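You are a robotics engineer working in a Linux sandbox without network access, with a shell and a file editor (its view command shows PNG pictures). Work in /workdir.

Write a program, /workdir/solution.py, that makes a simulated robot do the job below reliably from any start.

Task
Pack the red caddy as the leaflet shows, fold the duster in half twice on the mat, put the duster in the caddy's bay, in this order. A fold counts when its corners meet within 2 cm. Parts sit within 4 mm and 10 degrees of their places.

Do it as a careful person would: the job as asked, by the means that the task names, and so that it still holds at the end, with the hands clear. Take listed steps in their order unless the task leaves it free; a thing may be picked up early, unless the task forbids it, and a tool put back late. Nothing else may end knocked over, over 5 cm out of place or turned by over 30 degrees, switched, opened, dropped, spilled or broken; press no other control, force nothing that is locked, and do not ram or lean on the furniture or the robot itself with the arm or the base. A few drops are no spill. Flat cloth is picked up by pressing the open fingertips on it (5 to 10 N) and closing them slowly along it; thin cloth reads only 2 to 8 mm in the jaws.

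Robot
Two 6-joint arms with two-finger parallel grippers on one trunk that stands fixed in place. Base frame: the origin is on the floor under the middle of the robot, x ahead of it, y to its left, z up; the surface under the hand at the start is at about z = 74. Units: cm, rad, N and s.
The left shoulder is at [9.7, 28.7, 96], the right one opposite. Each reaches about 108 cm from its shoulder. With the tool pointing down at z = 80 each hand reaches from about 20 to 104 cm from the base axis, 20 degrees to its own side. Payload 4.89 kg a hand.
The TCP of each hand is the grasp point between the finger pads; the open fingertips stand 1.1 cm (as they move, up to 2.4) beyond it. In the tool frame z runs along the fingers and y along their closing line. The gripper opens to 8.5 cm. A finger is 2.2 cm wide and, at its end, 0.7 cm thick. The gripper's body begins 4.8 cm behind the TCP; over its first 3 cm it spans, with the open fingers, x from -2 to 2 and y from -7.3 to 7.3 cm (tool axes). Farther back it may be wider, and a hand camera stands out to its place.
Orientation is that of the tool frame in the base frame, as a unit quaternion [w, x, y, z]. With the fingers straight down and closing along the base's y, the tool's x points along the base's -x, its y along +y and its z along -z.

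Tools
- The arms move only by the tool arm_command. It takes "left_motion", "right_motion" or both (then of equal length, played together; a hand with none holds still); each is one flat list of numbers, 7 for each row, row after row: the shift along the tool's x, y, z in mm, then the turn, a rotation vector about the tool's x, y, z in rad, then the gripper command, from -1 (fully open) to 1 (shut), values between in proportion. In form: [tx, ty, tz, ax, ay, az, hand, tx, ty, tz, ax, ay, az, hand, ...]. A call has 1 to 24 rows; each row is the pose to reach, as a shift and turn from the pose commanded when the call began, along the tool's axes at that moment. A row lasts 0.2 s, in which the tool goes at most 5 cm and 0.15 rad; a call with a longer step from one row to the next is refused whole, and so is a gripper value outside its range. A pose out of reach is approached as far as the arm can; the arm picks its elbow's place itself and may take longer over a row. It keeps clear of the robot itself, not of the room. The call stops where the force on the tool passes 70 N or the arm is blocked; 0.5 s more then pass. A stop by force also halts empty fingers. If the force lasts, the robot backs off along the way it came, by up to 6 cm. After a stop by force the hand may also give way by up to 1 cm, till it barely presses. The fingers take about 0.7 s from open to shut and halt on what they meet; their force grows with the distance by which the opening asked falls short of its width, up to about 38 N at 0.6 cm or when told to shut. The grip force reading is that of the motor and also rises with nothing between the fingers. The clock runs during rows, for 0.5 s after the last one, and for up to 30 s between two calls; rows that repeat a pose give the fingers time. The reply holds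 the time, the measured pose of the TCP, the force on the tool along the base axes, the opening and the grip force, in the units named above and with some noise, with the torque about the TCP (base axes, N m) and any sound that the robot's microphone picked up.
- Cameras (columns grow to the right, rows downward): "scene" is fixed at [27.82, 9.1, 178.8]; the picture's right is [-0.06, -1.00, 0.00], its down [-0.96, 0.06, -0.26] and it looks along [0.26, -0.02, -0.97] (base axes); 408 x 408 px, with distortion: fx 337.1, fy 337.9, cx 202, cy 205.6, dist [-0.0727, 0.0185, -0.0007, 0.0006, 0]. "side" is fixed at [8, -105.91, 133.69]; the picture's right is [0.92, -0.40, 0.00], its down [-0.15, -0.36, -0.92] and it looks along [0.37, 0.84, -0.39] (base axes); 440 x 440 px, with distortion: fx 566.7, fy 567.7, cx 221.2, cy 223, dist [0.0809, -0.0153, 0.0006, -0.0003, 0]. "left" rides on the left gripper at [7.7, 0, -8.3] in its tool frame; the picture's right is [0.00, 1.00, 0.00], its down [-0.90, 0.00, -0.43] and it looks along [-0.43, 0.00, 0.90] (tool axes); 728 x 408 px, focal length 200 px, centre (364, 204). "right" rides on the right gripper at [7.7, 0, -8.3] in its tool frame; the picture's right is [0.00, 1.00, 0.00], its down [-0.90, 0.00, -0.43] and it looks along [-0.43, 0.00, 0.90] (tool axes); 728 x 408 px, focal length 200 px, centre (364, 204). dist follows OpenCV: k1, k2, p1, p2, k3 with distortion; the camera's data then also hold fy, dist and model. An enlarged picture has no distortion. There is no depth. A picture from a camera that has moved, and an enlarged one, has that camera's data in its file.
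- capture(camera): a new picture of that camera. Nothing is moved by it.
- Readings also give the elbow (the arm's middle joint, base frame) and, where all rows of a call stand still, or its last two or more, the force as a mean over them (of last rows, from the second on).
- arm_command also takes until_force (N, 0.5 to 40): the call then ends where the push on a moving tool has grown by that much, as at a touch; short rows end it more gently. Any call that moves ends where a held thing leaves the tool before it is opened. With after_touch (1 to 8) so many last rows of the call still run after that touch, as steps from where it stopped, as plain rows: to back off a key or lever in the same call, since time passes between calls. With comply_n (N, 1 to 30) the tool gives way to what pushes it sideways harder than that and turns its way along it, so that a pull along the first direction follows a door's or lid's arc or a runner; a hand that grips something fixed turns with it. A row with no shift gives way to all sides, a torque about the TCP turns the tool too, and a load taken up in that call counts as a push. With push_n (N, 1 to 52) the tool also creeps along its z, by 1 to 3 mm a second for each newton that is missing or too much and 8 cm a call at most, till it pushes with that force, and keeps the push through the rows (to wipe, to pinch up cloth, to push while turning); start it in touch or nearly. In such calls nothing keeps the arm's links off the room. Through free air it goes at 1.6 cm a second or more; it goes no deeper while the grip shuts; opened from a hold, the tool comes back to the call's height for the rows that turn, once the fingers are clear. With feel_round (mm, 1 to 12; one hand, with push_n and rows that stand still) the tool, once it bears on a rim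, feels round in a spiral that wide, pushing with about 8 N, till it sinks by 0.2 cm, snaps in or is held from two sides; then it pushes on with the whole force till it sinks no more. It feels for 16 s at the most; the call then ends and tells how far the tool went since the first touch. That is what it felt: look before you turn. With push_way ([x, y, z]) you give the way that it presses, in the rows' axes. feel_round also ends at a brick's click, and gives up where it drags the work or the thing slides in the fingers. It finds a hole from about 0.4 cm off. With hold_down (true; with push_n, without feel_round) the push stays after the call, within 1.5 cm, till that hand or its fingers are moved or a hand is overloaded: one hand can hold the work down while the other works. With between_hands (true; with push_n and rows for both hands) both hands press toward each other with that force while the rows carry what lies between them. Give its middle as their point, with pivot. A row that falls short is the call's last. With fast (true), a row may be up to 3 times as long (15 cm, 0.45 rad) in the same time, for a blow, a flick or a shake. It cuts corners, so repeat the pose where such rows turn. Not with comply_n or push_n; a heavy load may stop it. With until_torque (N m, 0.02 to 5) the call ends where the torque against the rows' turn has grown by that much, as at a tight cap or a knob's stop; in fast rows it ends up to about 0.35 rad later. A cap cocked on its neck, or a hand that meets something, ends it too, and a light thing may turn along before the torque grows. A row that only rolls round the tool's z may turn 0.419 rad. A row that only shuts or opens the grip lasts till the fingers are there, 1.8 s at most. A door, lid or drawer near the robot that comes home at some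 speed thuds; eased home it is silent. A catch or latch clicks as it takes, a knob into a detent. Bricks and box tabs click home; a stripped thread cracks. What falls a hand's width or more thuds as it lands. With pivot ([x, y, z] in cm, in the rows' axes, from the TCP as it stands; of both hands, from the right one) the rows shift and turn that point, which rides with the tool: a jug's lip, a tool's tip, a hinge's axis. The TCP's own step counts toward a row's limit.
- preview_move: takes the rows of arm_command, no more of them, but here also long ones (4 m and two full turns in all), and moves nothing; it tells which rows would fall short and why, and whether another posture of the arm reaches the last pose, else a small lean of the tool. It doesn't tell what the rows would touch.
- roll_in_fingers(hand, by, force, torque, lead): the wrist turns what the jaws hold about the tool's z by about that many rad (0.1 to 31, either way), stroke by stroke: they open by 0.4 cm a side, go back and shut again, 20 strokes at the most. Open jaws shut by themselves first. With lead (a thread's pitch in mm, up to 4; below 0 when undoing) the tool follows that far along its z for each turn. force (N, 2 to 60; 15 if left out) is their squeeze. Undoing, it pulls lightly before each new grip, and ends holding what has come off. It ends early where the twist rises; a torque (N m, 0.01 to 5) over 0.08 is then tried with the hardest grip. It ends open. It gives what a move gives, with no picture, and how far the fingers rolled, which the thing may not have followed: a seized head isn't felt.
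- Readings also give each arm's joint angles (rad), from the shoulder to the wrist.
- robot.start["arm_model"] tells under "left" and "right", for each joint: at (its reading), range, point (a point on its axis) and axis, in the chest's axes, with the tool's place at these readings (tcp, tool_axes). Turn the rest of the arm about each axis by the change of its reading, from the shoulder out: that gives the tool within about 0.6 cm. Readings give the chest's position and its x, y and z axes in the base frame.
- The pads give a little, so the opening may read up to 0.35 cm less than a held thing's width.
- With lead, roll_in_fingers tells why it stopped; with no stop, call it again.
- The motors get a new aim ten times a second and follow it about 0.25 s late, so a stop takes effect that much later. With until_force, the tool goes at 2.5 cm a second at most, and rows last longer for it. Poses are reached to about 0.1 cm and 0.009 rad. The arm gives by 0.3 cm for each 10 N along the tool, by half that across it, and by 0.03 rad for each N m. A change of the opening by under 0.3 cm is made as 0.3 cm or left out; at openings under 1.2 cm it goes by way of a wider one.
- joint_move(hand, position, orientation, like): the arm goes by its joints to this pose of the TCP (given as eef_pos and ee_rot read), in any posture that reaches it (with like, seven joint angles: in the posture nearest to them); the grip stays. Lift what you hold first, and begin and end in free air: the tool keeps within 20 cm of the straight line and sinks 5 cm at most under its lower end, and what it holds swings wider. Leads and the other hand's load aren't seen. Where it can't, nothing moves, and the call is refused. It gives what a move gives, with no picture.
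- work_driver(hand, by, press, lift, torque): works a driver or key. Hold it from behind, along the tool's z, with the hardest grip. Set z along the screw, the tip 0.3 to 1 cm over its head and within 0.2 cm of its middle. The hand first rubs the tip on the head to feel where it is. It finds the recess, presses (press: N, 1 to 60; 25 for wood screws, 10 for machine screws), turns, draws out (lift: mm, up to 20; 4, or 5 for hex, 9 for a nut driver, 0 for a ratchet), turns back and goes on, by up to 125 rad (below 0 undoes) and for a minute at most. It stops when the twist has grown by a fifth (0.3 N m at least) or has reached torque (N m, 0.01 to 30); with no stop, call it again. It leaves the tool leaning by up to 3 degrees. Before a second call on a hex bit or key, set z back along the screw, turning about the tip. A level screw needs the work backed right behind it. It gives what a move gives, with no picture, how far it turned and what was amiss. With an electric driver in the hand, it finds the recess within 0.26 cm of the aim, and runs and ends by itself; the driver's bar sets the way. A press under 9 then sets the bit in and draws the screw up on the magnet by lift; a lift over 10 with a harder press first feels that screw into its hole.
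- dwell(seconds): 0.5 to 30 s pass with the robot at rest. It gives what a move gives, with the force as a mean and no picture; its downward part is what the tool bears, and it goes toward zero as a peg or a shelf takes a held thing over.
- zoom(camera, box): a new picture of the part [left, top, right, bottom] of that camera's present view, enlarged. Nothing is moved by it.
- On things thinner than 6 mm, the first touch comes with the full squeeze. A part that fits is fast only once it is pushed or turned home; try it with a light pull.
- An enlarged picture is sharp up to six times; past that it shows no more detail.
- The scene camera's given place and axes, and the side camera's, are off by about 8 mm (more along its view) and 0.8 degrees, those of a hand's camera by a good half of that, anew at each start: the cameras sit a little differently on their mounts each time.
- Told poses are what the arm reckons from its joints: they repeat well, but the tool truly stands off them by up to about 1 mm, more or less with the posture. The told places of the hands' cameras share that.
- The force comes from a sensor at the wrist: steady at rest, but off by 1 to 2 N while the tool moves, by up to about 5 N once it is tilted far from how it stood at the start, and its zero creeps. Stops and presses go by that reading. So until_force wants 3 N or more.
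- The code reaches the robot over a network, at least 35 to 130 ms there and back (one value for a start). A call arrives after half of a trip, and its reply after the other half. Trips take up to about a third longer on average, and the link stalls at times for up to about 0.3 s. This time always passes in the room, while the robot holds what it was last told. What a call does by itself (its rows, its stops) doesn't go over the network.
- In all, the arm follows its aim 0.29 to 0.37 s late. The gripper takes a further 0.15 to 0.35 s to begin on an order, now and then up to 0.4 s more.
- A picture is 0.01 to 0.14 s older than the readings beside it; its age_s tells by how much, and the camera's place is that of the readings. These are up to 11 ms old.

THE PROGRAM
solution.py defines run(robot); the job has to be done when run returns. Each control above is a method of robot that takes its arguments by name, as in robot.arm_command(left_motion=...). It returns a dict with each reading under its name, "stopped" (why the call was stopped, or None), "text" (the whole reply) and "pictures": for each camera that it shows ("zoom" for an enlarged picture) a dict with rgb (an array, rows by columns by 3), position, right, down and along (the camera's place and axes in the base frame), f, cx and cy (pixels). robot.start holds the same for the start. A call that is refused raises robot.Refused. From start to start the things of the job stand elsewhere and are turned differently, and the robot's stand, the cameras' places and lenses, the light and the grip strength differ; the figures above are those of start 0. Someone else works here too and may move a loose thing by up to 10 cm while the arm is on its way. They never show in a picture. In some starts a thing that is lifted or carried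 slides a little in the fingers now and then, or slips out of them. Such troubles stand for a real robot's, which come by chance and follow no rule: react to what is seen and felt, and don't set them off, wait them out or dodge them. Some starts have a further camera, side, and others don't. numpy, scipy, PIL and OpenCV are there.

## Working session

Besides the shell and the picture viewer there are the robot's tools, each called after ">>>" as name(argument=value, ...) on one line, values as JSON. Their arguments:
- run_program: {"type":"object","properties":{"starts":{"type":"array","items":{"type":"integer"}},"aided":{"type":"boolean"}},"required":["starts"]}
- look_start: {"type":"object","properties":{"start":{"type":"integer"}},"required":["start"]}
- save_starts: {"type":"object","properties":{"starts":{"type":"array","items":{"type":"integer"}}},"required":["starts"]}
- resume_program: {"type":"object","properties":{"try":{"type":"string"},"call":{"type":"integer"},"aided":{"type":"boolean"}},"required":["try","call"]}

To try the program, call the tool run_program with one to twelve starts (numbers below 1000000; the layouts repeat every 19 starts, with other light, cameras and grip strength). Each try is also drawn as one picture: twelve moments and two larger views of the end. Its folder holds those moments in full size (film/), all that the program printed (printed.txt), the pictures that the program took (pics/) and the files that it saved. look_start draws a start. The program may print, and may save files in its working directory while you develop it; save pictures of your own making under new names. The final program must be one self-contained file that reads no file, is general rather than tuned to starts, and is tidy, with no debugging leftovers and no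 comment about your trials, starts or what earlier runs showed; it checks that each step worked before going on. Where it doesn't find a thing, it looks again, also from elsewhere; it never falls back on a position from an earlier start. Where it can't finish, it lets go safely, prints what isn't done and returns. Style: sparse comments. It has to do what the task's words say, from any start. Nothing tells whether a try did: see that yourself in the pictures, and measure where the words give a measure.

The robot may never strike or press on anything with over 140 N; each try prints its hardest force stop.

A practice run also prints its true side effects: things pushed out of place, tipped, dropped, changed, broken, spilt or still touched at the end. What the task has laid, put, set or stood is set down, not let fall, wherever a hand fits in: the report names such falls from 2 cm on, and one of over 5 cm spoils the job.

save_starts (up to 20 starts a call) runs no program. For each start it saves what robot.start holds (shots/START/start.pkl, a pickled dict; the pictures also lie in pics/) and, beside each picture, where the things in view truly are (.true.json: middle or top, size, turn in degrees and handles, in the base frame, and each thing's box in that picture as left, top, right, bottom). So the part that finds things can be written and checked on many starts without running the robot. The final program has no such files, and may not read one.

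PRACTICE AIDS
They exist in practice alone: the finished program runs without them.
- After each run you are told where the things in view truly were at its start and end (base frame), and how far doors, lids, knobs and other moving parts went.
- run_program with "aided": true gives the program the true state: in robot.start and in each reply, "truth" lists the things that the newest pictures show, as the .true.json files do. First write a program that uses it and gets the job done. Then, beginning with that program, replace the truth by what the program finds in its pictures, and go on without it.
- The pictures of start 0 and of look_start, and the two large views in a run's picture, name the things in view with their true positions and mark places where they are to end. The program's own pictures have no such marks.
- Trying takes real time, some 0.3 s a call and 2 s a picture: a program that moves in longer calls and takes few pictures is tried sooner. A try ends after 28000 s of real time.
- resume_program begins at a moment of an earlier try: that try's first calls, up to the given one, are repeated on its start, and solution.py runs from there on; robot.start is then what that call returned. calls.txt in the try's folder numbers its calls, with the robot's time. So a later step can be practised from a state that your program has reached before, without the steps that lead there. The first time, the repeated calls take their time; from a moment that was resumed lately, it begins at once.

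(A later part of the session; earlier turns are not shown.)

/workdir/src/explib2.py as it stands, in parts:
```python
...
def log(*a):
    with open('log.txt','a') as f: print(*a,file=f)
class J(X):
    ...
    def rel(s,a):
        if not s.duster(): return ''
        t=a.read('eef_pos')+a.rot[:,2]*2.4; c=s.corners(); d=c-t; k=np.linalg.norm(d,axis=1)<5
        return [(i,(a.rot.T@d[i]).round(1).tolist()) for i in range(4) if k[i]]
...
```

```bash
cd /workdir; cut -c1-200 runs/027_start1/log.txt | head -120; ls runs/027_start1/pics | wc -l
```

```text
park 3.6  w 8.53 
caddy [ 5.50005677e+01 -3.99754312e+01  6.68947527e-03] [ 55.  -39.9   0. ] [ 0.0020049   0.00523346 -0.00562267 -0.11370839 -0.76905298 -0.64237587] 0.02045414183511407
== bulb carton
hover 21.5  w 6.6 [0.07, -0.01, 6.77] [64.6, -7.7, 77.3] -90.0 0 
looked 21.5  w 6.6 [0.07, -0.01, 6.77] [64.6, -7.7, 77.3] -90.0 0 
down 24.1  w 6.6 [0.04, -0.0, 2.47] [64.6, -7.7, 77.3] -90.0 0 
shut 26.5  w 3.54 [0.04, 0.0, 2.46] [64.6, -7.7, 77.3] -90.0 0 
route [-8.   0.   5.6]
lifted 28.1  w 3.54 [0.03, -0.0, 2.46] [64.6, -7.7, 80.4] -90.0 0 
carried 35.2  w 3.54 [0.08, -0.0, 2.45] [69.6, -46.1, 80.4] -89.0 0 
above 36.6  w 3.54 [0.04, 0.01, 2.51] [69.6, -46.1, 79.6] -89.0 0 
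touch 0.04 38.9 stopped in row 7 (right hand): the force on the tool changed by as muc w 3.54 [0.09, -0.01, 2.49] [69.6, -46.1, 78.2] -89.0 0 
left 41.6  w 4.52 [0.08, -0.02, 8.46] [69.6, -46.1, 78.2] -89.0 0 
== brake fluid bottle
hover 45.5  w 7.45 [0.01, -0.01, 7.98] [64.5, 3.3, 78.4] -90.0 0 
looked 45.5  w 7.45 [0.01, -0.01, 7.98] [64.5, 3.3, 78.4] -90.0 0 
down 49.0  w 7.45 [-0.0, -0.01, 1.75] [64.5, 3.3, 78.4] -90.0 0 
shut 51.3  w 4.39 [-0.0, -0.02, 1.78] [64.5, 3.3, 78.4] -90.0 0 
route [-8.   0.   4.8]
lifted 52.9  w 4.39 [0.07, 0.03, 1.8] [64.5, 3.3, 81.4] -90.0 0 
carried 60.4  w 4.39 [0.04, -0.01, 1.85] [69.5, -39.9, 81.3] -89.0 0 
above 61.8  w 4.39 [0.03, 0.04, 1.85] [69.5, -39.9, 80.8] -89.0 0 
touch 0.94 63.4 stopped in row 5 (right hand): the force on the tool changed by as muc w 4.39 [0.05, 0.02, 1.79] [69.5, -39.9, 80.3] -89.0 0 
felt -0.03 68.5 stopped in row 3 (right hand): it sank and bears again, or is held fro w 4.39 [0.04, 0.02, 1.82] [69.4, -39.7, 79.3] -90.0 0 
left 71.3  w 5.3 [0.04, -0.04, 8.85] [69.5, -39.7, 79.3] -90.0 0 
== chain lube can
hover 74.5  w 6.6 [0.04, -0.04, 8.91] [64.7, -18.7, 79.4] -90.0 0 
looked 74.5  w 6.6 [0.04, -0.04, 8.91] [64.7, -18.7, 79.4] -90.0 0 
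down 78.0  w 6.6 [0.03, -0.05, 2.35] [64.7, -18.7, 79.4] -90.0 0 
shut 80.5  w 3.47 [0.03, -0.04, 2.36] [64.7, -18.7, 79.4] -90.0 0 
route [0.  0.  5.5]
lifted 82.2  w 3.47 [0.02, -0.03, 2.37] [64.7, -18.7, 82.5] -90.0 0 
carried 85.4  w 3.47 [0.09, -0.04, 2.34] [69.4, -33.7, 82.5] -89.0 1 
above 86.8  w 3.47 [0.12, 0.05, 2.38] [69.4, -33.6, 81.7] -89.0 1 
touch 0.02 89.0 stopped in row 7 (right hand): the force on the tool changed by as muc w 3.47 [0.0, 0.04, 2.36] [69.5, -33.6, 80.3] -89.0 1 
left 91.7  w 4.39 [0.04, 0.01, 9.9] [69.5, -33.7, 80.3] -89.0 0 
== tape roll
hover 95.5  w 7.21 [0.09, -0.07, 5.1] [54.0, 3.2, 75.4] -90.0 0 
looked 95.5  w 7.21 [0.09, -0.07, 5.1] [54.0, 3.2, 75.4] -90.0 0 
down 97.5  w 7.21 [0.17, -0.05, 2.2] [54.0, 3.2, 75.4] -90.0 0 
shut 99.9  w 4.22 [0.16, 0.05, 2.09] [54.0, 3.3, 75.5] -89.0 0 
route [0.  0.  5.2]
lifted 101.5  w 4.22 [0.19, -0.02, 2.16] [53.9, 3.2, 78.5] -89.0 0 
carried 108.4  w 4.22 [0.11, 0.05, 2.13] [63.5, -46.1, 78.4] -89.0 0 
above 109.8  w 4.22 [0.19, -0.02, 2.11] [63.4, -46.2, 77.8] -89.0 0 
touch 0.99 111.4 stopped in row 5 (right hand): the force on the tool changed by as muc w 4.22 [0.2, -0.03, 2.17] [63.4, -46.2, 77.3] -89.0 1 
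felt 0.07 115.6 stopped in row 3 (right hand): it sank and bears again, or is held fro w 4.22 [0.19, -0.01, 2.15] [63.5, -46.1, 76.4] -89.0 2 
left 118.4  w 5.07 [0.26, -0.03, 8.18] [63.5, -46.1, 76.3] -89.0 0 
== fuse carton
hover 122.1  w 5.68 [0.0, -0.01, 5.1] [44.2, -18.9, 75.6] -90.0 0 
looked 122.1  w 5.68 [0.0, -0.01, 5.1] [44.2, -18.9, 75.6] -90.0 0 
down 124.2  w 5.68 [-0.01, 0.02, 2.18] [44.2, -18.9, 75.6] -90.0 0 
shut 126.6  w 2.58 [-0.01, 0.03, 2.17] [44.2, -18.9, 75.6] -90.0 0 
route [0.  0.  5.2]
lifted 128.2  w 2.58 [-0.01, -0.0, 2.14] [44.2, -18.9, 78.7] -90.0 0 
carried 132.5  w 2.58 [0.02, 0.01, 2.16] [63.5, -40.2, 78.6] -89.0 0 
above 133.9  w 2.58 [0.02, 0.0, 2.14] [63.5, -40.2, 78.0] -89.0 0 
touch 0.97 135.3 stopped in row 4 (right hand): the force on the tool changed by as muc w 2.58 [0.03, -0.04, 2.13] [63.5, -40.2, 77.5] -89.0 0 
felt 0.05 141.4 stopped in row 3 (right hand): it sank and bears again, or is held fro w 2.58 [0.03, -0.01, 2.11] [63.4, -40.0, 76.6] -90.0 1 
left 144.1  w 3.47 [0.05, -0.02, 8.16] [63.4, -40.0, 76.5] -90.0 0 
== patch tin
hover 147.8  w 7.99 [-0.0, 0.03, 5.16] [54.1, -7.8, 75.7] -90.0 0 
looked 147.8  w 7.99 [-0.0, 0.03, 5.16] [54.1, -7.8, 75.7] -90.0 0 
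down 150.1  w 7.99 [0.04, 0.03, 1.73] [54.1, -7.8, 75.7] -90.0 0 
shut 152.5  w 5.0 [0.04, 0.02, 1.75] [54.1, -7.8, 75.7] -90.0 0 
route [0.  0.  4.9]
lifted 154.1  w 5.0 [0.01, 0.01, 1.74] [54.1, -7.8, 78.8] -90.0 0 
carried 158.2  w 5.0 [0.08, -0.02, 1.74] [63.4, -33.9, 78.8] -89.0 0 
above 159.7  w 5.0 [0.09, 0.05, 1.76] [63.4, -33.8, 78.0] -89.0 0 
touch 0.07 161.8 stopped in row 7 (right hand): the force on the tool changed by as muc w 5.0 [0.01, 0.05, 1.71] [63.5, -33.8, 76.7] -89.0 0 
left 164.8  w 5.95 [-0.0, 0.05, 7.84] [63.5, -33.8, 76.6] -89.0 0 
== box spanner
hover 171.6  w 5.3 [-0.03, -0.04, 5.09] [44.0, -2.9, 75.5] -90.0 0 
looked 171.6  w 5.3 [-0.03, -0.04, 5.09] [44.0, -2.9, 75.5] -90.0 0 
down 173.7  w 5.3 [0.0, 0.03, 2.14] [44.0, -2.9, 75.5] -90.0 0 
shut 175.4  w 1.97 [0.02, 0.03, 2.14] [44.0, -2.9, 75.5] -90.0 1 
route [0.  0.  5.1]
lifted 177.0  w 1.97 [-0.02, -0.01, 2.1] [44.0, -2.9, 78.6] -90.0 1 
carried 182.8  w 1.97 [0.01, 0.06, 2.11] [58.0, -44.9, 78.5] -90.0 1 
above 184.3  w 1.97 [-0.04, -0.06, 2.15] [57.9, -44.9, 77.8] -90.0 1 
touch 0.98 185.7 stopped in row 4 (right hand): the force on the tool changed by as muc w 1.97 [0.0, 0.05, 2.19] [58.0, -44.9, 77.3] -90.0 1 
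felt 0.29 196.2 stopped in row 3 (right hand): it sank and bears again, or is held fro w 1.97 [-0.05, 0.07, 2.2] [58.0, -44.9, 76.6] -91.0 2 MOVED ('breakdown caddy', [55.1, -40.2, 75.3], -89.0, 0) ('
left 199.4  w 3.23 [-0.17, 0.34, 8.35] [58.1, -44.9, 76.4] -89.0 0 
== spark plug carton
hover 202.8  w 5.17 [-0.11, 0.06, 5.13] [54.2, -18.8, 75.6] -90.0 0 
looked 202.8  w 5.17 [-0.11, 0.06, 5.13] [54.2, -18.8, 75.6] -90.0 0 
down 204.8  w 5.17 [-0.1, 0.04, 2.14] [54.2, -18.8, 75.6] -90.0 0 
shut 206.5  w 2.21 [-0.1, 0.04, 2.13] [54.2, -18.8, 75.6] -90.0 0 
route [0.  0.  5.3]
lifted 208.1  w 2.21 [-0.12, 0.04, 2.12] [54.2, -18.8, 78.7] -90.0 0 
carried 211.2  w 2.21 [-0.08, 0.01, 2.12] [57.8, -35.3, 78.6] -89.0 0 
above 212.6  w 2.21 [-0.07, -0.0, 2.1] [57.8, -35.3, 77.9] -89.0 0 
touch 1.00 214.0 stopped in row 4 (right hand): the force on the tool changed by as muc w 2.21 [-0.09, 0.03, 2.12] [57.8, -35.3, 77.5] -89.0 0 
felt 0.11 218.3 stopped in row 3 (right hand): it sank and bears again, or is held fro w 2.21 [-0.08, 0.06, 2.13] [57.9, -35.4, 76.6] -89.0 0 
left 221.0  w 3.09 [-0.08, 0.07, 8.17] [57.9, -35.4, 76.5] -89.0 0 
end 224.9  w 8.53 
118
```

>>> run_program(starts=[0,2,3,5,6,7,8,10,11,13,14,18], aided=true)

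```text
start 0: the program ran to its end; ended at 218 s after 168 calls; force stops 0; side effects: none; picture: runs/028_start0/film.png
truly, at the start (base frame, cm): breakdown caddy middle [56.3, -24.0, 75.3], turned -90.0 degrees; chain lube can middle [66.0, -3.5, 79.4], turned -90.0 degrees; brake fluid bottle middle [66.0, 18.5, 78.4], turned -90.0 degrees; bulb carton middle [66.0, 7.5, 77.3], turned -90.0 degrees; patch tin middle [55.5, 7.5, 75.7], turned -90.0 degrees; fuse carton middle [45.5, -3.5, 75.6], turned -90.0 degrees; tape roll middle [55.5, 18.5, 75.4], turned -90.0 degrees; spark plug carton middle [55.5, -3.5, 75.6], turned -90.0 degrees; box spanner middle [45.5, 12.5, 75.5], turned -90.0 degrees; duster middle [71.2, 39.6, 75.9], its own corners [[62.3, 42.9, 74.5], [66.5, 39.5, 74.1], [67.9, 34.3, 75.4], [75.4, 49.8, 74.1]], 27% lying open; mat top [55.5, 7.5, 74.5], turned -90.0 degrees; caddy's bay top [47.7, -23.9, 74.3], turned -90.0 degrees; rubber mat middle [55.5, 7.5, 74.2], turned -90.0 degrees; leaflet middle [85.9, 1.3, 87.3], turned -90.0 degrees
truly, at the end (base frame, cm): breakdown caddy middle [56.3, -24.0, 75.3], turned -90.0 degrees; chain lube can middle [70.9, -18.0, 80.3], turned -91.0 degrees; brake fluid bottle middle [70.9, -24.2, 79.3], turned -91.0 degrees; bulb carton middle [70.8, -30.4, 78.2], turned -91.0 degrees; patch tin middle [64.9, -18.0, 76.6], turned -81.0 degrees; fuse carton middle [64.8, -24.3, 76.5], turned -91.0 degrees; tape roll middle [64.8, -30.3, 76.3], turned -87.0 degrees; spark plug carton middle [59.3, -19.4, 76.5], turned -91.0 degrees; box spanner middle [59.2, -28.9, 76.4], turned -91.0 degrees; duster middle [71.2, 39.6, 75.9], its own corners [[62.3, 42.9, 74.5], [66.5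, 39.5, 74.1], [67.9, 34.3, 75.4], [75.4, 49.8, 74.1]], 27% lying open; mat top [55.5, 7.5, 74.5], turned -90.0 degrees; caddy's bay top [47.7, -23.9, 74.3], turned -90.0 degrees; leaflet middle [85.9, 1.3, 87.3], turned -90.0 degrees; rubber mat middle [55.5, 7.5, 74.2], turned -90.0 degrees

start 2: the program ran to its end; ended at 211 s after 143 calls; force stops 0; side effects: none; picture: runs/028_start2/film.png
truly, at the start (base frame, cm): breakdown caddy middle [49.9, -32.5, 75.3], turned -91.0 degrees; chain lube can middle [61.0, -13.5, 79.4], turned -90.0 degrees; brake fluid bottle middle [61.0, 8.5, 78.4], turned -90.0 degrees; bulb carton middle [61.0, -2.5, 77.3], turned -90.0 degrees; patch tin middle [50.5, -2.5, 75.7], turned -90.0 degrees; fuse carton middle [40.5, -13.5, 75.6], turned -90.0 degrees; tape roll middle [50.5, 8.5, 75.4], turned -90.0 degrees; spark plug carton middle [50.5, -13.5, 75.6], turned -90.0 degrees; box spanner middle [40.5, 2.5, 75.5], turned -90.0 degrees; duster middle [63.1, 28.6, 75.9], its own corners [[56.5, 35.2, 75.5], [61.1, 28.3, 74.1], [57.8, 23.9, 74.4], [68.7, 35.8, 74.1]], 25% lying open; mat top [50.5, -2.5, 74.5], turned -90.0 degrees; caddy's bay top [41.3, -32.4, 74.3], turned -91.0 degrees; leaflet middle [81.0, -8.5, 87.3], turned -92.0 degrees; rubber mat middle [50.5, -2.5, 74.2], turned -90.0 degrees
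truly, at the end (base frame, cm): breakdown caddy middle [49.8, -32.6, 75.3], turned -91.0 degrees; chain lube can middle [64.4, -26.7, 80.3], turned -91.0 degrees; brake fluid bottle middle [64.3, -32.8, 79.3], turned -91.0 degrees; bulb carton middle [64.3, -39.0, 78.2], turned -91.0 degrees; patch tin middle [58.4, -26.7, 76.6], turned -91.0 degrees; fuse carton middle [58.3, -33.0, 76.5], turned -91.0 degrees; tape roll middle [58.2, -38.9, 76.3], turned -91.0 degrees; spark plug carton middle [52.7, -28.0, 76.5], turned -91.0 degrees; box spanner middle [52.8, -37.4, 76.4], turned -91.0 degrees; duster middle [63.1, 28.6, 75.9], its own corners [[56.5, 35.2, 75.5], [61.1, 28.3, 74.1], [57.8, 23.9, 74.4], [68.7, 35.8, 74.1]], 25% lying open; mat top [50.5, -2.5, 74.5], turned -90.0 degrees; caddy's bay top [41.2, -32.5, 74.3], turned -91.0 degrees; leaflet middle [81.0, -8.5, 87.3], turned -92.0 degrees; rubber mat middle [50.5, -2.5, 74.2], turned -90.0 degrees

start 3: the program ran to its end; ended at 583 s after 323 calls; force stops 0; side effects: none; picture: runs/028_start3/film.png
truly, at the start (base frame, cm): breakdown caddy middle [70.0, -34.3, 75.3], turned -86.0 degrees; chain lube can middle [81.0, -13.5, 79.4], turned -90.0 degrees; brake fluid bottle middle [81.0, 8.5, 78.4], turned -90.0 degrees; bulb carton middle [81.0, -2.5, 77.3], turned -90.0 degrees; patch tin middle [70.5, -2.5, 75.7], turned -90.0 degrees; fuse carton middle [60.5, -13.5, 75.6], turned -90.0 degrees; tape roll middle [70.5, 8.5, 75.4], turned -90.0 degrees; spark plug carton middle [70.5, -13.5, 75.6], turned -90.0 degrees; box spanner middle [60.5, 2.5, 75.5], turned -90.0 degrees; duster middle [78.6, 28.3, 75.8], its own corners [[70.7, 33.3, 76.7], [76.2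, 28.5, 74.2], [73.7, 23.4, 74.6], [85.8, 36.0, 74.1]], 27% lying open; mat top [70.5, -2.5, 74.5], turned -90.0 degrees; caddy's bay top [61.4, -34.9, 74.3], turned -86.0 degrees; rubber mat middle [70.5, -2.5, 74.2], turned -90.0 degrees
truly, at the end (base frame, cm): breakdown caddy middle [70.0, -37.7, 75.3], turned -93.0 degrees; chain lube can middle [83.9, -26.8, 78.9], turned -74.0 degrees; brake fluid bottle middle [84.6, -38.5, 79.3], turned -93.0 degrees; bulb carton middle [84.3, -44.8, 78.2], turned -93.0 degrees; patch tin middle [79.7, -25.8, 76.5], turned 15.0 degrees; fuse carton middle [79.0, -32.9, 77.0], turned -87.0 degrees; tape roll middle [79.0, -40.0, 77.3], turned -72.0 degrees; spark plug carton middle [72.6, -29.4, 77.7], turned -87.0 degrees; box spanner middle [72.8, -39.5, 77.2], turned -92.0 degrees; duster middle [78.6, 28.3, 75.8], its own corners [[70.7, 33.3, 76.7], [76.2, 28.5, 74.2], [73.7, 23.4, 74.6], [85.8, 36.0, 74.1]], 27% lying open; mat top [70.5, -2.5, 74.5], turned -90.0 degrees; caddy's bay top [61.4, -37.2, 74.3], turned -93.0 degrees; leaflet middle [101.6, -10.4, 87.3], turned -95.0 degrees; rubber mat middle [70.5, -2.5, 74.2], turned -90.0 degrees

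start 5: the program ran to its end; ended at 196 s after 137 calls; force stops 0; side effects: none; picture: runs/028_start5/film.png
truly, at the start (base frame, cm): breakdown caddy middle [60.2, -28.7, 75.3], turned -90.0 degrees; chain lube can middle [71.0, -8.5, 79.4], turned -90.0 degrees; brake fluid bottle middle [71.0, 13.5, 78.4], turned -90.0 degrees; bulb carton middle [71.0, 2.5, 77.3], turned -90.0 degrees; patch tin middle [60.5, 2.5, 75.7], turned -90.0 degrees; fuse carton middle [50.5, -8.5, 75.6], turned -90.0 degrees; tape roll middle [60.5, 13.5, 75.4], turned -90.0 degrees; spark plug carton middle [60.5, -8.5, 75.6], turned -90.0 degrees; box spanner middle [50.5, 7.5, 75.5], turned -90.0 degrees; duster middle [76.6, 35.6, 75.8], its own corners [[68.4, 39.9, 76.0], [74.2, 35.1, 74.1], [72.6, 29.3, 75.3], [81.1, 46.1, 74.0]], 29% lying open; mat top [60.5, 2.5, 74.5], turned -90.0 degrees; caddy's bay top [51.6, -28.7, 74.3], turned -90.0 degrees; rubber mat middle [60.5, 2.5, 74.2], turned -90.0 degrees; leaflet middle [91.2, -1.6, 87.3], turned -85.0 degrees
truly, at the end (base frame, cm): breakdown caddy middle [60.2, -28.7, 75.3], turned -90.0 degrees; chain lube can middle [74.8, -22.3, 80.3], turned -90.0 degrees; brake fluid bottle middle [74.7, -28.5, 79.3], turned -90.0 degrees; bulb carton middle [74.8, -34.8, 78.2], turned -90.0 degrees; patch tin middle [68.7, -22.4, 76.6], turned -90.0 degrees; fuse carton middle [68.8, -28.8, 76.5], turned -90.0 degrees; tape roll middle [68.8, -34.7, 76.3], turned -90.0 degrees; spark plug carton middle [63.3, -23.9, 76.5], turned -90.0 degrees; box spanner middle [63.1, -33.4, 76.4], turned -90.0 degrees; duster middle [76.6, 35.6, 75.8], its own corners [[68.4, 39.9, 76.0], [74.2, 35.1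, 74.1], [72.6, 29.3, 75.3], [81.1, 46.1, 74.0]], 29% lying open; mat top [60.5, 2.5, 74.5], turned -90.0 degrees; caddy's bay top [51.6, -28.7, 74.3], turned -90.0 degrees; leaflet middle [91.2, -1.6, 87.3], turned -85.0 degrees; rubber mat middle [60.5, 2.5, 74.2], turned -90.0 degrees

start 6: the program ran to its end; ended at 194 s after 139 calls; force stops 0; side effects: none; picture: runs/028_start6/film.png
truly, at the start (base frame, cm): breakdown caddy middle [70.2, -39.2, 75.3], turned -92.0 degrees; chain lube can middle [81.0, -18.5, 79.4], turned -90.0 degrees; brake fluid bottle middle [81.0, 3.5, 78.4], turned -90.0 degrees; bulb carton middle [81.0, -7.5, 77.3], turned -90.0 degrees; patch tin middle [70.5, -7.5, 75.7], turned -90.0 degrees; fuse carton middle [60.5, -18.5, 75.6], turned -90.0 degrees; tape roll middle [70.5, 3.5, 75.4], turned -90.0 degrees; spark plug carton middle [70.5, -18.5, 75.6], turned -90.0 degrees; box spanner middle [60.5, -2.5, 75.5], turned -90.0 degrees; duster middle [86.0, 26.5, 75.9], its own corners [[78.4, 31.8, 75.6], [84.0, 25.6, 74.1], [84.3, 19.1, 78.2], [90.0, 36.2, 73.9]], 26% lying open; mat top [70.5, -7.5, 74.5], turned -90.0 degrees; caddy's bay top [61.7, -38.9, 74.3], turned -92.0 degrees; rubber mat middle [70.5, -7.5, 74.2], turned -90.0 degrees
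truly, at the end (base frame, cm): breakdown caddy middle [70.2, -39.2, 75.3], turned -92.0 degrees; chain lube can middle [84.9, -33.6, 80.3], turned -92.0 degrees; brake fluid bottle middle [84.8, -39.7, 79.3], turned -93.0 degrees; bulb carton middle [84.7, -45.8, 78.2], turned -92.0 degrees; patch tin middle [79.0, -33.4, 76.6], turned -102.0 degrees; fuse carton middle [78.7, -39.7, 76.5], turned -92.0 degrees; tape roll middle [78.6, -45.6, 76.3], turned -93.0 degrees; spark plug carton middle [73.3, -34.6, 76.5], turned -92.0 degrees; box spanner middle [72.9, -44.1, 76.4], turned -92.0 degrees; duster middle [86.0, 26.5, 75.9], its own corners [[78.4, 31.8, 75.6], [84.0, 25.6, 74.1], [84.3, 19.1, 78.2], [90.0, 36.2, 73.9]], 26% lying open; mat top [70.5, -7.5, 74.5], turned -90.0 degrees; caddy's bay top [61.7, -38.9, 74.3], turned -92.0 degrees; leaflet middle [101.4, -14.6, 87.3], turned -92.0 degrees; rubber mat middle [70.5, -7.5, 74.2], turned -90.0 degrees

start 7: the program ran to its end; ended at 205 s after 141 calls; force stops 0; side effects: none; picture: runs/028_start7/film.png
truly, at the start (base frame, cm): breakdown caddy middle [61.5, -28.5, 75.3], turned -90.0 degrees; chain lube can middle [71.0, -8.5, 79.4], turned -90.0 degrees; brake fluid bottle middle [71.0, 13.5, 78.4], turned -90.0 degrees; bulb carton middle [71.0, 2.5, 77.3], turned -90.0 degrees; patch tin middle [60.5, 2.5, 75.7], turned -90.0 degrees; fuse carton middle [50.5, -8.5, 75.6], turned -90.0 degrees; tape roll middle [60.5, 13.5, 75.4], turned -90.0 degrees; spark plug carton middle [60.5, -8.5, 75.6], turned -90.0 degrees; box spanner middle [50.5, 7.5, 75.5], turned -90.0 degrees; duster middle [77.4, 34.6, 76.0], its own corners [[70.3, 40.4, 75.8], [75.2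, 34.4, 74.3], [72.9, 29.0, 74.1], [83.1, 41.6, 74.1]], 24% lying open; mat top [60.5, 2.5, 74.5], turned -90.0 degrees; caddy's bay top [52.9, -28.5, 74.3], turned -90.0 degrees; rubber mat middle [60.5, 2.5, 74.2], turned -90.0 degrees
truly, at the end (base frame, cm): breakdown caddy middle [61.4, -28.6, 75.3], turned -90.0 degrees; chain lube can middle [76.1, -22.3, 80.3], turned -91.0 degrees; brake fluid bottle middle [76.1, -28.5, 79.3], turned -90.0 degrees; bulb carton middle [76.0, -34.9, 78.2], turned -91.0 degrees; patch tin middle [70.0, -22.5, 76.6], turned -90.0 degrees; fuse carton middle [70.1, -28.8, 76.5], turned -91.0 degrees; tape roll middle [70.0, -34.8, 76.3], turned -91.0 degrees; spark plug carton middle [64.4, -23.9, 76.5], turned -91.0 degrees; box spanner middle [64.5, -33.4, 76.4], turned -91.0 degrees; duster middle [77.4, 34.6, 76.0], its own corners [[70.3, 40.4, 75.8], [75.2, 34.4, 74.3], [72.9, 29.0, 74.1], [83.1, 41.6, 74.1]], 24% lying open; mat top [60.5, 2.5, 74.5], turned -90.0 degrees; caddy's bay top [52.8, -28.6, 74.3], turned -90.0 degrees; leaflet middle [91.4, -4.9, 87.3], turned -89.0 degrees; rubber mat middle [60.5, 2.5, 74.2], turned -90.0 degrees

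start 8: the program ran to its end; ended at 487 s after 258 calls; force stops 0; side effects: none; picture: runs/028_start8/film.png
truly, at the start (base frame, cm): breakdown caddy middle [59.8, -34.3, 75.3], turned -90.0 degrees; chain lube can middle [71.0, -13.5, 79.4], turned -90.0 degrees; brake fluid bottle middle [71.0, 8.5, 78.4], turned -90.0 degrees; bulb carton middle [71.0, -2.5, 77.3], turned -90.0 degrees; patch tin middle [60.5, -2.5, 75.7], turned -90.0 degrees; fuse carton middle [50.5, -13.5, 75.6], turned -90.0 degrees; tape roll middle [60.5, 8.5, 75.4], turned -90.0 degrees; spark plug carton middle [60.5, -13.5, 75.6], turned -90.0 degrees; box spanner middle [50.5, 2.5, 75.5], turned -90.0 degrees; duster middle [70.9, 31.8, 76.0], its own corners [[62.8, 33.5, 76.2], [68.0, 30.8, 74.1], [69.2, 24.9, 74.7], [73.6, 41.0, 73.9]], 24% lying open; mat top [60.5, -2.5, 74.5], turned -90.0 degrees; caddy's bay top [51.2, -34.3, 74.3], turned -90.0 degrees; rubber mat middle [60.5, -2.5, 74.2], turned -90.0 degrees; leaflet middle [90.9, -7.8, 87.3], turned -89.0 degrees
truly, at the end (base frame, cm): breakdown caddy middle [58.8, -34.6, 75.3], turned -90.0 degrees; chain lube can middle [73.4, -28.4, 80.3], turned -92.0 degrees; brake fluid bottle middle [73.4, -34.5, 79.3], turned -92.0 degrees; bulb carton middle [81.7, -40.3, 76.8], turned -91.0 degrees; patch tin middle [67.5, -28.6, 76.6], turned -100.0 degrees; fuse carton middle [67.8, -34.9, 77.0], turned -90.0 degrees; tape roll middle [67.6, -40.7, 76.3], turned -109.0 degrees; spark plug carton middle [62.8, -29.7, 77.5], turned -89.0 degrees; box spanner middle [62.2, -38.9, 76.9], turned -95.0 degrees; duster middle [70.9, 31.8, 76.0], its own corners [[62.8, 33.5, 76.2], [68.0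, 30.8, 74.1], [69.2, 24.9, 74.7], [73.6, 41.0, 73.9]], 24% lying open; mat top [60.5, -2.5, 74.5], turned -90.0 degrees; caddy's bay top [50.2, -34.7, 74.3], turned -90.0 degrees; leaflet middle [90.9, -7.8, 87.3], turned -89.0 degrees; rubber mat middle [60.5, -2.5, 74.2], turned -90.0 degrees

start 10: the program ran to its end; ended at 239 s after 146 calls; force stops 0; side effects: none; picture: runs/028_start10/film.png
truly, at the start (base frame, cm): breakdown caddy middle [65.7, -28.6, 75.3], turned -88.0 degrees; chain lube can middle [76.0, -8.5, 79.4], turned -90.0 degrees; brake fluid bottle middle [76.0, 13.5, 78.4], turned -90.0 degrees; bulb carton middle [76.0, 2.5, 77.3], turned -90.0 degrees; patch tin middle [65.5, 2.5, 75.7], turned -90.0 degrees; fuse carton middle [55.5, -8.5, 75.6], turned -90.0 degrees; tape roll middle [65.5, 13.5, 75.4], turned -90.0 degrees; spark plug carton middle [65.5, -8.5, 75.6], turned -90.0 degrees; box spanner middle [55.5, 7.5, 75.5], turned -90.0 degrees; duster middle [80.2, 34.2, 76.0], its own corners [[75.9, 44.9, 74.1], [78.5, 35.0, 74.1], [76.0, 28.8, 74.3], [84.8, 44.1, 74.1]], 29% lying open; mat top [65.5, 2.5, 74.5], turned -90.0 degrees; caddy's bay top [57.1, -28.9, 74.3], turned -88.0 degrees; rubber mat middle [65.5, 2.5, 74.2], turned -90.0 degrees; leaflet middle [95.5, -3.0, 87.3], turned -90.0 degrees
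truly, at the end (base frame, cm): breakdown caddy middle [65.2, -28.1, 75.3], turned -89.0 degrees; chain lube can middle [79.8, -21.5, 80.3], turned -86.0 degrees; brake fluid bottle middle [79.8, -27.8, 79.3], turned -90.0 degrees; bulb carton middle [80.0, -33.9, 78.2], turned -91.0 degrees; patch tin middle [73.8, -21.8, 76.6], turned -90.0 degrees; fuse carton middle [73.8, -28.1, 76.5], turned -91.0 degrees; tape roll middle [73.9, -34.0, 76.3], turned -90.0 degrees; spark plug carton middle [68.3, -23.4, 77.0], turned -89.0 degrees; box spanner middle [68.5, -32.8, 76.4], turned -89.0 degrees; duster middle [80.2, 34.2, 76.0], its own corners [[75.9, 44.9, 74.1], [78.5, 35.0, 74.1], [76.0, 28.8, 74.3], [84.8, 44.1, 74.1]], 29% lying open; mat top [65.5, 2.5, 74.5], turned -90.0 degrees; caddy's bay top [56.6, -28.3, 74.3], turned -89.0 degrees; leaflet middle [95.5, -3.0, 87.3], turned -90.0 degrees; rubber mat middle [65.5, 2.5, 74.2], turned -90.0 degrees

start 11: the program ran to its end; ended at 636 s after 325 calls; force stops 0; side effects: none; picture: runs/028_start11/film.png
truly, at the start (base frame, cm): breakdown caddy middle [59.5, -23.7, 75.3], turned -92.0 degrees; chain lube can middle [69.9, -3.6, 79.4], turned -90.0 degrees; brake fluid bottle middle [69.8, 18.4, 78.4], turned -90.0 degrees; bulb carton middle [69.8, 7.4, 77.3], turned -90.0 degrees; patch tin middle [59.3, 7.3, 75.7], turned -90.0 degrees; fuse carton middle [49.4, -3.7, 75.6], turned -90.0 degrees; tape roll middle [59.3, 18.3, 75.4], turned -90.0 degrees; spark plug carton middle [59.4, -3.7, 75.6], turned -90.0 degrees; box spanner middle [49.3, 12.3, 75.5], turned -90.0 degrees; duster middle [75.3, 39.5, 76.0], its own corners [[68.7, 46.4, 75.6], [72.9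, 40.0, 74.1], [71.0, 34.6, 74.4], [81.7, 48.0, 74.1]], 28% lying open; mat top [59.3, 7.3, 74.5], turned -90.0 degrees; caddy's bay top [50.9, -23.4, 74.3], turned -92.0 degrees; rubber mat middle [59.3, 7.3, 74.2], turned -90.0 degrees; leaflet middle [89.5, 0.8, 87.3], turned -90.0 degrees
truly, at the end (base frame, cm): breakdown caddy middle [59.8, -27.2, 75.3], turned -99.0 degrees; chain lube can middle [74.9, -12.5, 76.1], turned -167.0 degrees; brake fluid bottle middle [74.1, -29.5, 79.3], turned -100.0 degrees; bulb carton middle [73.2, -35.6, 78.2], turned -100.0 degrees; patch tin middle [69.2, -16.1, 76.5], turned -3.0 degrees; fuse carton middle [68.3, -23.5, 77.2], turned -85.0 degrees; tape roll middle [68.1, -29.4, 77.1], turned -107.0 degrees; spark plug carton middle [62.7, -18.9, 77.7], turned -93.0 degrees; box spanner middle [61.9, -28.8, 77.3], turned -90.0 degrees; duster middle [75.3, 39.5, 76.0], its own corners [[68.7, 46.4, 75.6], [72.9, 40.0, 74.1], [71.0, 34.6, 74.4], [81.7, 48.0, 74.1]], 28% lying open; mat top [59.3, 7.3, 74.5], turned -90.0 degrees; caddy's bay top [51.3, -25.8, 74.3], turned -99.0 degrees; leaflet middle [89.5, 0.8, 87.3], turned -90.0 degrees; rubber mat middle [59.3, 7.3, 74.2], turned -90.0 degrees

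start 13: the program ran to its end; ended at 232 s after 177 calls; force stops 0; side effects: none; picture: runs/028_start13/film.png
truly, at the start (base frame, cm): breakdown caddy middle [76.5, -38.5, 75.3], turned -90.0 degrees; chain lube can middle [86.0, -18.5, 79.4], turned -90.0 degrees; brake fluid bottle middle [86.0, 3.5, 78.4], turned -90.0 degrees; bulb carton middle [86.0, -7.5, 77.3], turned -90.0 degrees; patch tin middle [75.5, -7.5, 75.7], turned -90.0 degrees; fuse carton middle [65.5, -18.5, 75.6], turned -90.0 degrees; tape roll middle [75.5, 3.5, 75.4], turned -90.0 degrees; spark plug carton middle [75.5, -18.5, 75.6], turned -90.0 degrees; box spanner middle [65.5, -2.5, 75.5], turned -90.0 degrees; duster middle [92.3, 24.4, 76.0], its own corners [[85.7, 31.3, 75.3], [90.9, 24.9, 74.2], [88.4, 19.4, 77.6], [97.4, 33.9, 74.1]], 29% lying open; mat top [75.5, -7.5, 74.5], turned -90.0 degrees; caddy's bay top [67.9, -38.5, 74.3], turned -90.0 degrees; rubber mat middle [75.5, -7.5, 74.2], turned -90.0 degrees
truly, at the end (base frame, cm): breakdown caddy middle [76.5, -38.5, 75.3], turned -90.0 degrees; chain lube can middle [91.1, -32.2, 80.3], turned -89.0 degrees; brake fluid bottle middle [99.3, -38.3, 75.4], turned -88.0 degrees; bulb carton middle [87.8, -2.5, 77.3], turned -103.0 degrees; patch tin middle [85.2, -32.3, 76.6], turned -90.0 degrees; fuse carton middle [85.1, -38.6, 76.5], turned -89.0 degrees; tape roll middle [85.2, -44.6, 76.3], turned -84.0 degrees; spark plug carton middle [75.5, -18.5, 75.6], turned -90.0 degrees; box spanner middle [71.9, -21.6, 75.5], turned -89.0 degrees; duster middle [92.3, 24.4, 76.0], its own corners [[85.7, 31.3, 75.3], [90.9, 24.9, 74.2], [88.4, 19.4, 77.6], [97.4, 33.9, 74.1]],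 29% lying open; mat top [75.5, -7.5, 74.5], turned -90.0 degrees; caddy's bay top [67.9, -38.5, 74.3], turned -90.0 degrees; leaflet middle [106.7, -14.8, 87.3], turned -89.0 degrees; rubber mat middle [75.5, -7.5, 74.2], turned -90.0 degrees

start 14: the program ran to its end; ended at 221 s after 154 calls; force stops 0; side effects: none; picture: runs/028_start14/film.png
truly, at the start (base frame, cm): breakdown caddy middle [66.5, -23.5, 75.3], turned -90.0 degrees; chain lube can middle [74.3, -4.5, 79.4], turned -92.0 degrees; brake fluid bottle middle [75.2, 17.5, 78.4], turned -92.0 degrees; bulb carton middle [74.8, 6.5, 77.3], turned -92.0 degrees; patch tin middle [64.3, 6.9, 75.7], turned -92.0 degrees; fuse carton middle [53.8, -3.6, 75.6], turned -92.0 degrees; tape roll middle [64.8, 17.9, 75.4], turned -92.0 degrees; spark plug carton middle [63.8, -4.1, 75.6], turned -92.0 degrees; box spanner middle [54.5, 12.3, 75.5], turned -92.0 degrees; duster middle [82.8, 41.7, 75.8], its own corners [[74.4, 44.3, 74.8], [80.2, 41.4, 74.1], [80.6, 36.0, 75.6], [85.3, 52.6, 72.8]], 28% lying open; mat top [64.3, 6.9, 74.5], turned -92.0 degrees; caddy's bay top [57.9, -23.5, 74.3], turned -90.0 degrees; rubber mat middle [64.3, 6.9, 74.2], turned -92.0 degrees; leaflet middle [95.6, 2.2, 87.3], turned -90.0 degrees
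truly, at the end (base frame, cm): breakdown caddy middle [66.7, -23.2, 75.3], turned -90.0 degrees; chain lube can middle [81.3, -16.9, 80.3], turned -92.0 degrees; brake fluid bottle middle [80.2, 17.6, 75.9], turned -88.0 degrees; bulb carton middle [81.3, -29.3, 78.2], turned -91.0 degrees; patch tin middle [75.2, -17.2, 76.6], turned -96.0 degrees; fuse carton middle [75.2, -23.3, 76.5], turned -91.0 degrees; tape roll middle [75.3, -29.3, 76.3], turned -92.0 degrees; spark plug carton middle [69.6, -18.4, 76.5], turned -90.0 degrees; box spanner middle [69.6, -28.1, 76.4], turned -90.0 degrees; duster middle [82.8, 41.7, 75.8], its own corners [[74.4, 44.3, 74.8], [80.2, 41.4, 74.1], [80.6, 36.0, 75.6], [85.3, 52.6, 72.8]], 28% lying open; mat top [64.3, 6.9, 74.5], turned -92.0 degrees; caddy's bay top [58.1, -23.3, 74.3], turned -90.0 degrees; leaflet middle [95.6, 2.2, 87.3], turned -90.0 degrees; rubber mat middle [64.3, 6.9, 74.2], turned -92.0 degrees

start 18: the program ran to its end; ended at 217 s after 148 calls; force stops 0; side effects: none; picture: runs/028_start18/film.png
truly, at the start (base frame, cm): breakdown caddy middle [70.8, -29.0, 75.3], turned -93.0 degrees; chain lube can middle [81.0, -8.5, 79.4], turned -90.0 degrees; brake fluid bottle middle [81.0, 13.5, 78.4], turned -90.0 degrees; bulb carton middle [81.0, 2.5, 77.3], turned -90.0 degrees; patch tin middle [70.5, 2.5, 75.7], turned -90.0 degrees; fuse carton middle [60.5, -8.5, 75.6], turned -90.0 degrees; tape roll middle [70.5, 13.5, 75.4], turned -90.0 degrees; spark plug carton middle [70.5, -8.5, 75.6], turned -90.0 degrees; box spanner middle [60.5, 7.5, 75.5], turned -90.0 degrees; duster middle [84.7, 35.7, 76.0], its own corners [[74.9, 38.7, 74.8], [82.6, 35.5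, 74.1], [81.9, 29.7, 74.1], [90.3, 44.6, 74.1]], 26% lying open; mat top [70.5, 2.5, 74.5], turned -90.0 degrees; caddy's bay top [62.3, -28.6, 74.3], turned -93.0 degrees; rubber mat middle [70.5, 2.5, 74.2], turned -90.0 degrees; leaflet middle [100.5, -3.0, 87.3], turned -90.0 degrees
truly, at the end (base frame, cm): breakdown caddy middle [70.8, -29.1, 75.3], turned -93.0 degrees; chain lube can middle [85.8, -23.7, 80.3], turned -93.0 degrees; brake fluid bottle middle [75.6, 12.0, 75.9], turned -69.0 degrees; bulb carton middle [85.2, -36.1, 78.2], turned -93.0 degrees; patch tin middle [79.8, -23.5, 76.6], turned -93.0 degrees; fuse carton middle [79.4, -29.8, 76.5], turned -93.0 degrees; tape roll middle [79.1, -35.8, 76.3], turned -93.0 degrees; spark plug carton middle [74.1, -24.6, 76.5], turned -93.0 degrees; box spanner middle [73.7, -34.1, 76.9], turned -92.0 degrees; duster middle [84.7, 35.7, 76.0], its own corners [[74.9, 38.7, 74.8], [82.6, 35.5, 74.1], [81.9, 29.7, 74.1], [90.3, 44.6, 74.1]], 26% lying open; mat top [70.5, 2.5, 74.5], turned -90.0 degrees; caddy's bay top [62.2, -28.6, 74.3], turned -93.0 degrees; leaflet middle [100.5, -3.0, 87.3], turned -90.0 degrees; rubber mat middle [70.5, 2.5, 74.2], turned -90.0 degrees
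```

```bash
cd /workdir; cat > w/trouble.py <<'E'
import sys,re,ast
run=sys.argv[1]
for s in sys.argv[2:]:
    print('#### start',s)
    part=None; ref=None; n=0
    for l in open(f'runs/{run}_start{s}/log.txt'):
        l=l.rstrip()
        if l.startswith('caddy'): print(re.sub(r'(\.\d{3})\d+',r'\1',l)[:90]); continue
        if l.startswith('=='): part=l[3:]; n=0; continue
        tag=l.split()[0]
        m=re.search(r' w ([\d.]+) (\[.*?\]) (\[.*?\]) ([-\d.]+) (\d+)',l)
        if not m: continue
        w=float(m[1]); rel=ast.literal_eval(m[2]); c=m[3]
        bad=''
        if tag=='hover': n+=1; href=rel
        if tag=='hover' and n>1: bad='again'
        if tag in('hover','looked','down','shut') and max(abs(rel[0]),abs(rel[1]))>0.4: bad='off'
        if tag=='shut': ref=rel
        if tag in('lifted','carried','above','touch') and (max(abs(a-b) for a,b in zip(rel,ref))>0.17 or int(m[5])>2): bad='slide'
        if 'MOVED' in l: bad+=' MOVED '+l.split('MOVED')[1][:70]
        if bad and n<3: print(' ',part[:8],l.split(' stopped')[0].split(' w ')[0],'w',w,rel,c,m[4],m[5],bad)
E
python w/trouble.py 028 0 2 3 5 6 7 8 | cut -c1-190
```

```text
#### start 0
caddy [ 5.630e+01 -2.394e+01 -1.791e-02] [ 56.3 -24.    0. ] [ 0.004 -0.009 -0.002  0.122 
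  brake fl carried 56.9  w 4.4 [-0.05, 0.0, 2.05] [70.9, -24.2, 81.1] -91.0 0 slide
  brake fl above 58.1  w 4.4 [-0.06, 0.02, 2.08] [70.9, -24.2, 80.7] -91.0 0 slide
  brake fl touch -0.01 60.3 w 4.4 [-0.04, -0.01, 2.04] [70.9, -24.2, 79.3] -91.0 0 slide
  tape rol lifted 90.3 w 3.07 [-0.01, 0.02, 5.15] [55.5, 18.5, 75.4] -87.0 0 slide
  tape rol hover 94.8  w 7.22 [-0.01, 0.02, 4.99] [55.5, 18.5, 75.4] -87.0 0 again
  spark pl lifted 183.8 w 0.0 [0.0, 0.33, 5.25] [55.9, -3.5, 75.6] -91.0 0 slide
  spark pl hover 188.3  w 5.22 [0.02, 0.02, 5.07] [55.9, -3.5, 75.6] -91.0 0 again
  spark pl carried 195.6 w 0.0 [3.74, -0.57, 5.29] [57.2, -8.3, 75.6] -92.0 0 slide
#### start 2
caddy [ 4.983e+01 -3.249e+01 -2.143e-02] [ 4.990e+01 -3.250e+01 -1.745e-02] [-0.005 -0.012
#### start 3
caddy [ 7.010e+01 -3.426e+01  5.966e-02] [ 7.000e+01 -3.430e+01  6.981e-02] [-0.006 -0.004
  chain lu lifted 77.9  w 3.0 [0.13, -0.01, 5.0] [80.9, -13.5, 79.9] -90.0 0 slide
  chain lu carried 80.7  w 3.0 [0.15, 0.05, 5.08] [84.1, -27.0, 79.8] -87.0 2 slide MOVED  ('breakdown caddy', [70.0, -37.8, 75.3], -93.0, 0) ('brake fluid bott
  chain lu hover 85.0  w 6.52 [0.06, -0.02, 8.88] [84.1, -26.5, 78.9] -87.0 0 again
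  tape rol hover 200.2  w 7.2 [-0.02, 0.13, 4.61] [79.0, -39.9, 77.3] -80.0 0 again
  fuse car touch 0.45 309.1 w 2.6 [-0.23, 0.03, 1.39] [78.8, -33.9, 77.5] -86.0 0 slide
  fuse car hover 313.7  w 5.6 [0.04, -0.01, 5.05] [78.8, -33.9, 77.5] -86.0 0 again
  patch ti hover 379.7  w 8.04 [-0.41, 0.18, 4.81] [70.5, -2.5, 75.7] -90.0 0 off
  patch ti looked 379.7  w 8.04 [-0.41, 0.18, 4.81] [70.5, -2.5, 75.7] -90.0 0 off
  patch ti above 391.2  w 4.96 [-0.37, 0.05, 1.41] [78.5, -27.7, 77.8] -86.0 0  MOVED  ('fuse carton', [79.0, -32.8, 77.0], -91.0, 33)
  patch ti hover 414.8  w 8.04 [-0.06, 0.06, 7.05] [79.7, -25.8, 76.5] 15.0 88 again
  box span hover 450.0  w 5.32 [0.06, -0.1, 5.89] [72.7, -39.4, 77.3] -92.0 14 again
  spark pl hover 486.7  w 5.2 [-0.12, 0.08, 4.76] [72.7, -29.5, 77.7] -87.0 2 again
#### start 5
caddy [ 6.027e+01 -2.845e+01 -4.004e-03] [ 60.2 -28.7   0. ] [ 0.011  0.005  0.005 -0.314 
  box span carried 167.3  w 1.94 [-0.07, -0.0, 1.96] [63.1, -33.4, 78.7] -90.0 5 slide
  box span above 168.7  w 1.94 [-0.07, -0.01, 1.91] [63.1, -33.4, 77.9] -90.0 5 slide
  box span touch 0.36 170.6 w 1.94 [-0.07, -0.01, 1.92] [63.1, -33.4, 76.8] -90.0 5 slide
#### start 6
caddy [ 7.015e+01 -3.907e+01 -4.721e-02] [ 7.020e+01 -3.920e+01 -3.490e-02] [-0.002 -0.001
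  bulb car carried 33.4  w 3.33 [-0.03, -0.03, 2.77] [84.4, -46.0, 80.1] -93.0 0 slide
  bulb car above 34.6  w 3.33 [-0.01, -0.01, 2.75] [84.4, -46.0, 79.7] -93.0 0 slide
  bulb car touch 0.99 36.1 w 3.33 [-0.02, 0.07, 2.76] [84.4, -45.9, 79.2] -93.0 0 slide
  box span carried 168.2  w 1.95 [0.05, 0.01, 1.9] [72.8, -44.1, 78.7] -93.0 5 slide
  box span above 169.4  w 1.95 [0.06, 0.0, 1.91] [72.8, -44.1, 77.8] -93.0 5 slide
  box span touch 0.52 171.2 w 1.95 [0.05, -0.02, 1.92] [72.8, -44.1, 76.9] -93.0 5 slide
#### start 7
caddy [ 6.163e+01 -2.839e+01 -2.040e-02] [ 61.5 -28.5   0. ] [-0.003  0.007  0.014   0.430
  bulb car carried 33.5  w 3.43 [0.05, 0.1, 3.28] [76.1, -34.8, 79.6] -91.0 0 slide
  bulb car above 34.7  w 3.43 [0.03, 0.01, 3.28] [76.1, -34.9, 79.6] -91.0 0 slide
  bulb car touch 0.05 36.9 w 3.43 [0.01, 0.09, 3.33] [76.1, -34.8, 78.2] -91.0 0 slide
  spark pl carried 190.9  w 2.21 [0.04, 0.01, 2.47] [64.7, -23.8, 78.4] -91.0 0 slide
  spark pl above 192.1  w 2.21 [0.02, -0.0, 2.43] [64.7, -23.8, 78.0] -91.0 0 slide
  spark pl touch 0.96 193.5 w 2.21 [0.03, 0.03, 2.43] [64.7, -23.8, 77.5] -91.0 0 slide
#### start 8
caddy [ 5.976e+01 -3.380e+01 -4.013e-02] [ 59.8 -34.3   0. ] [ 0.002 -0.014  0.027  0.502 
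  bulb car hover 60.1  w 6.63 [-0.09, -0.0, 6.27] [81.7, -40.3, 76.8] -91.0 180 again
  tape rol felt 0.35 147.4  w 4.2 [-0.0, -0.03, 1.69] [67.4, -40.5, 76.9] -93.0 15  MOVED  ('breakdown caddy', [58.7, -34.4, 75.3], -89.0, 0) ('chain lube can',
  tape rol hover 152.7  w 7.2 [-0.21, -0.26, 4.64] [67.3, -40.5, 76.3] -93.0 0 again
  fuse car felt 0.96 278.8  w 2.61 [-0.34, -0.03, 1.81] [68.7, -34.9, 77.5] -91.0 1  MOVED  ('breakdown caddy', [58.8, -34.7, 75.3], -90.0, 0) ('chain lube can',
  fuse car hover 284.0  w 5.61 [-0.16, -0.1, 5.38] [68.2, -34.9, 77.1] -90.0 19 again
  patch ti hover 323.1  w 8.04 [-0.06, -0.03, 4.81] [68.6, -27.9, 77.6] -93.0 0 again
  box span hover 393.2  w 5.28 [0.04, -0.05, 5.59] [62.2, -38.9, 76.9] -95.0 8 again
  spark pl hover 442.8  w 5.19 [0.01, 0.06, 4.75] [62.9, -29.5, 77.5] -89.0 0 again
```

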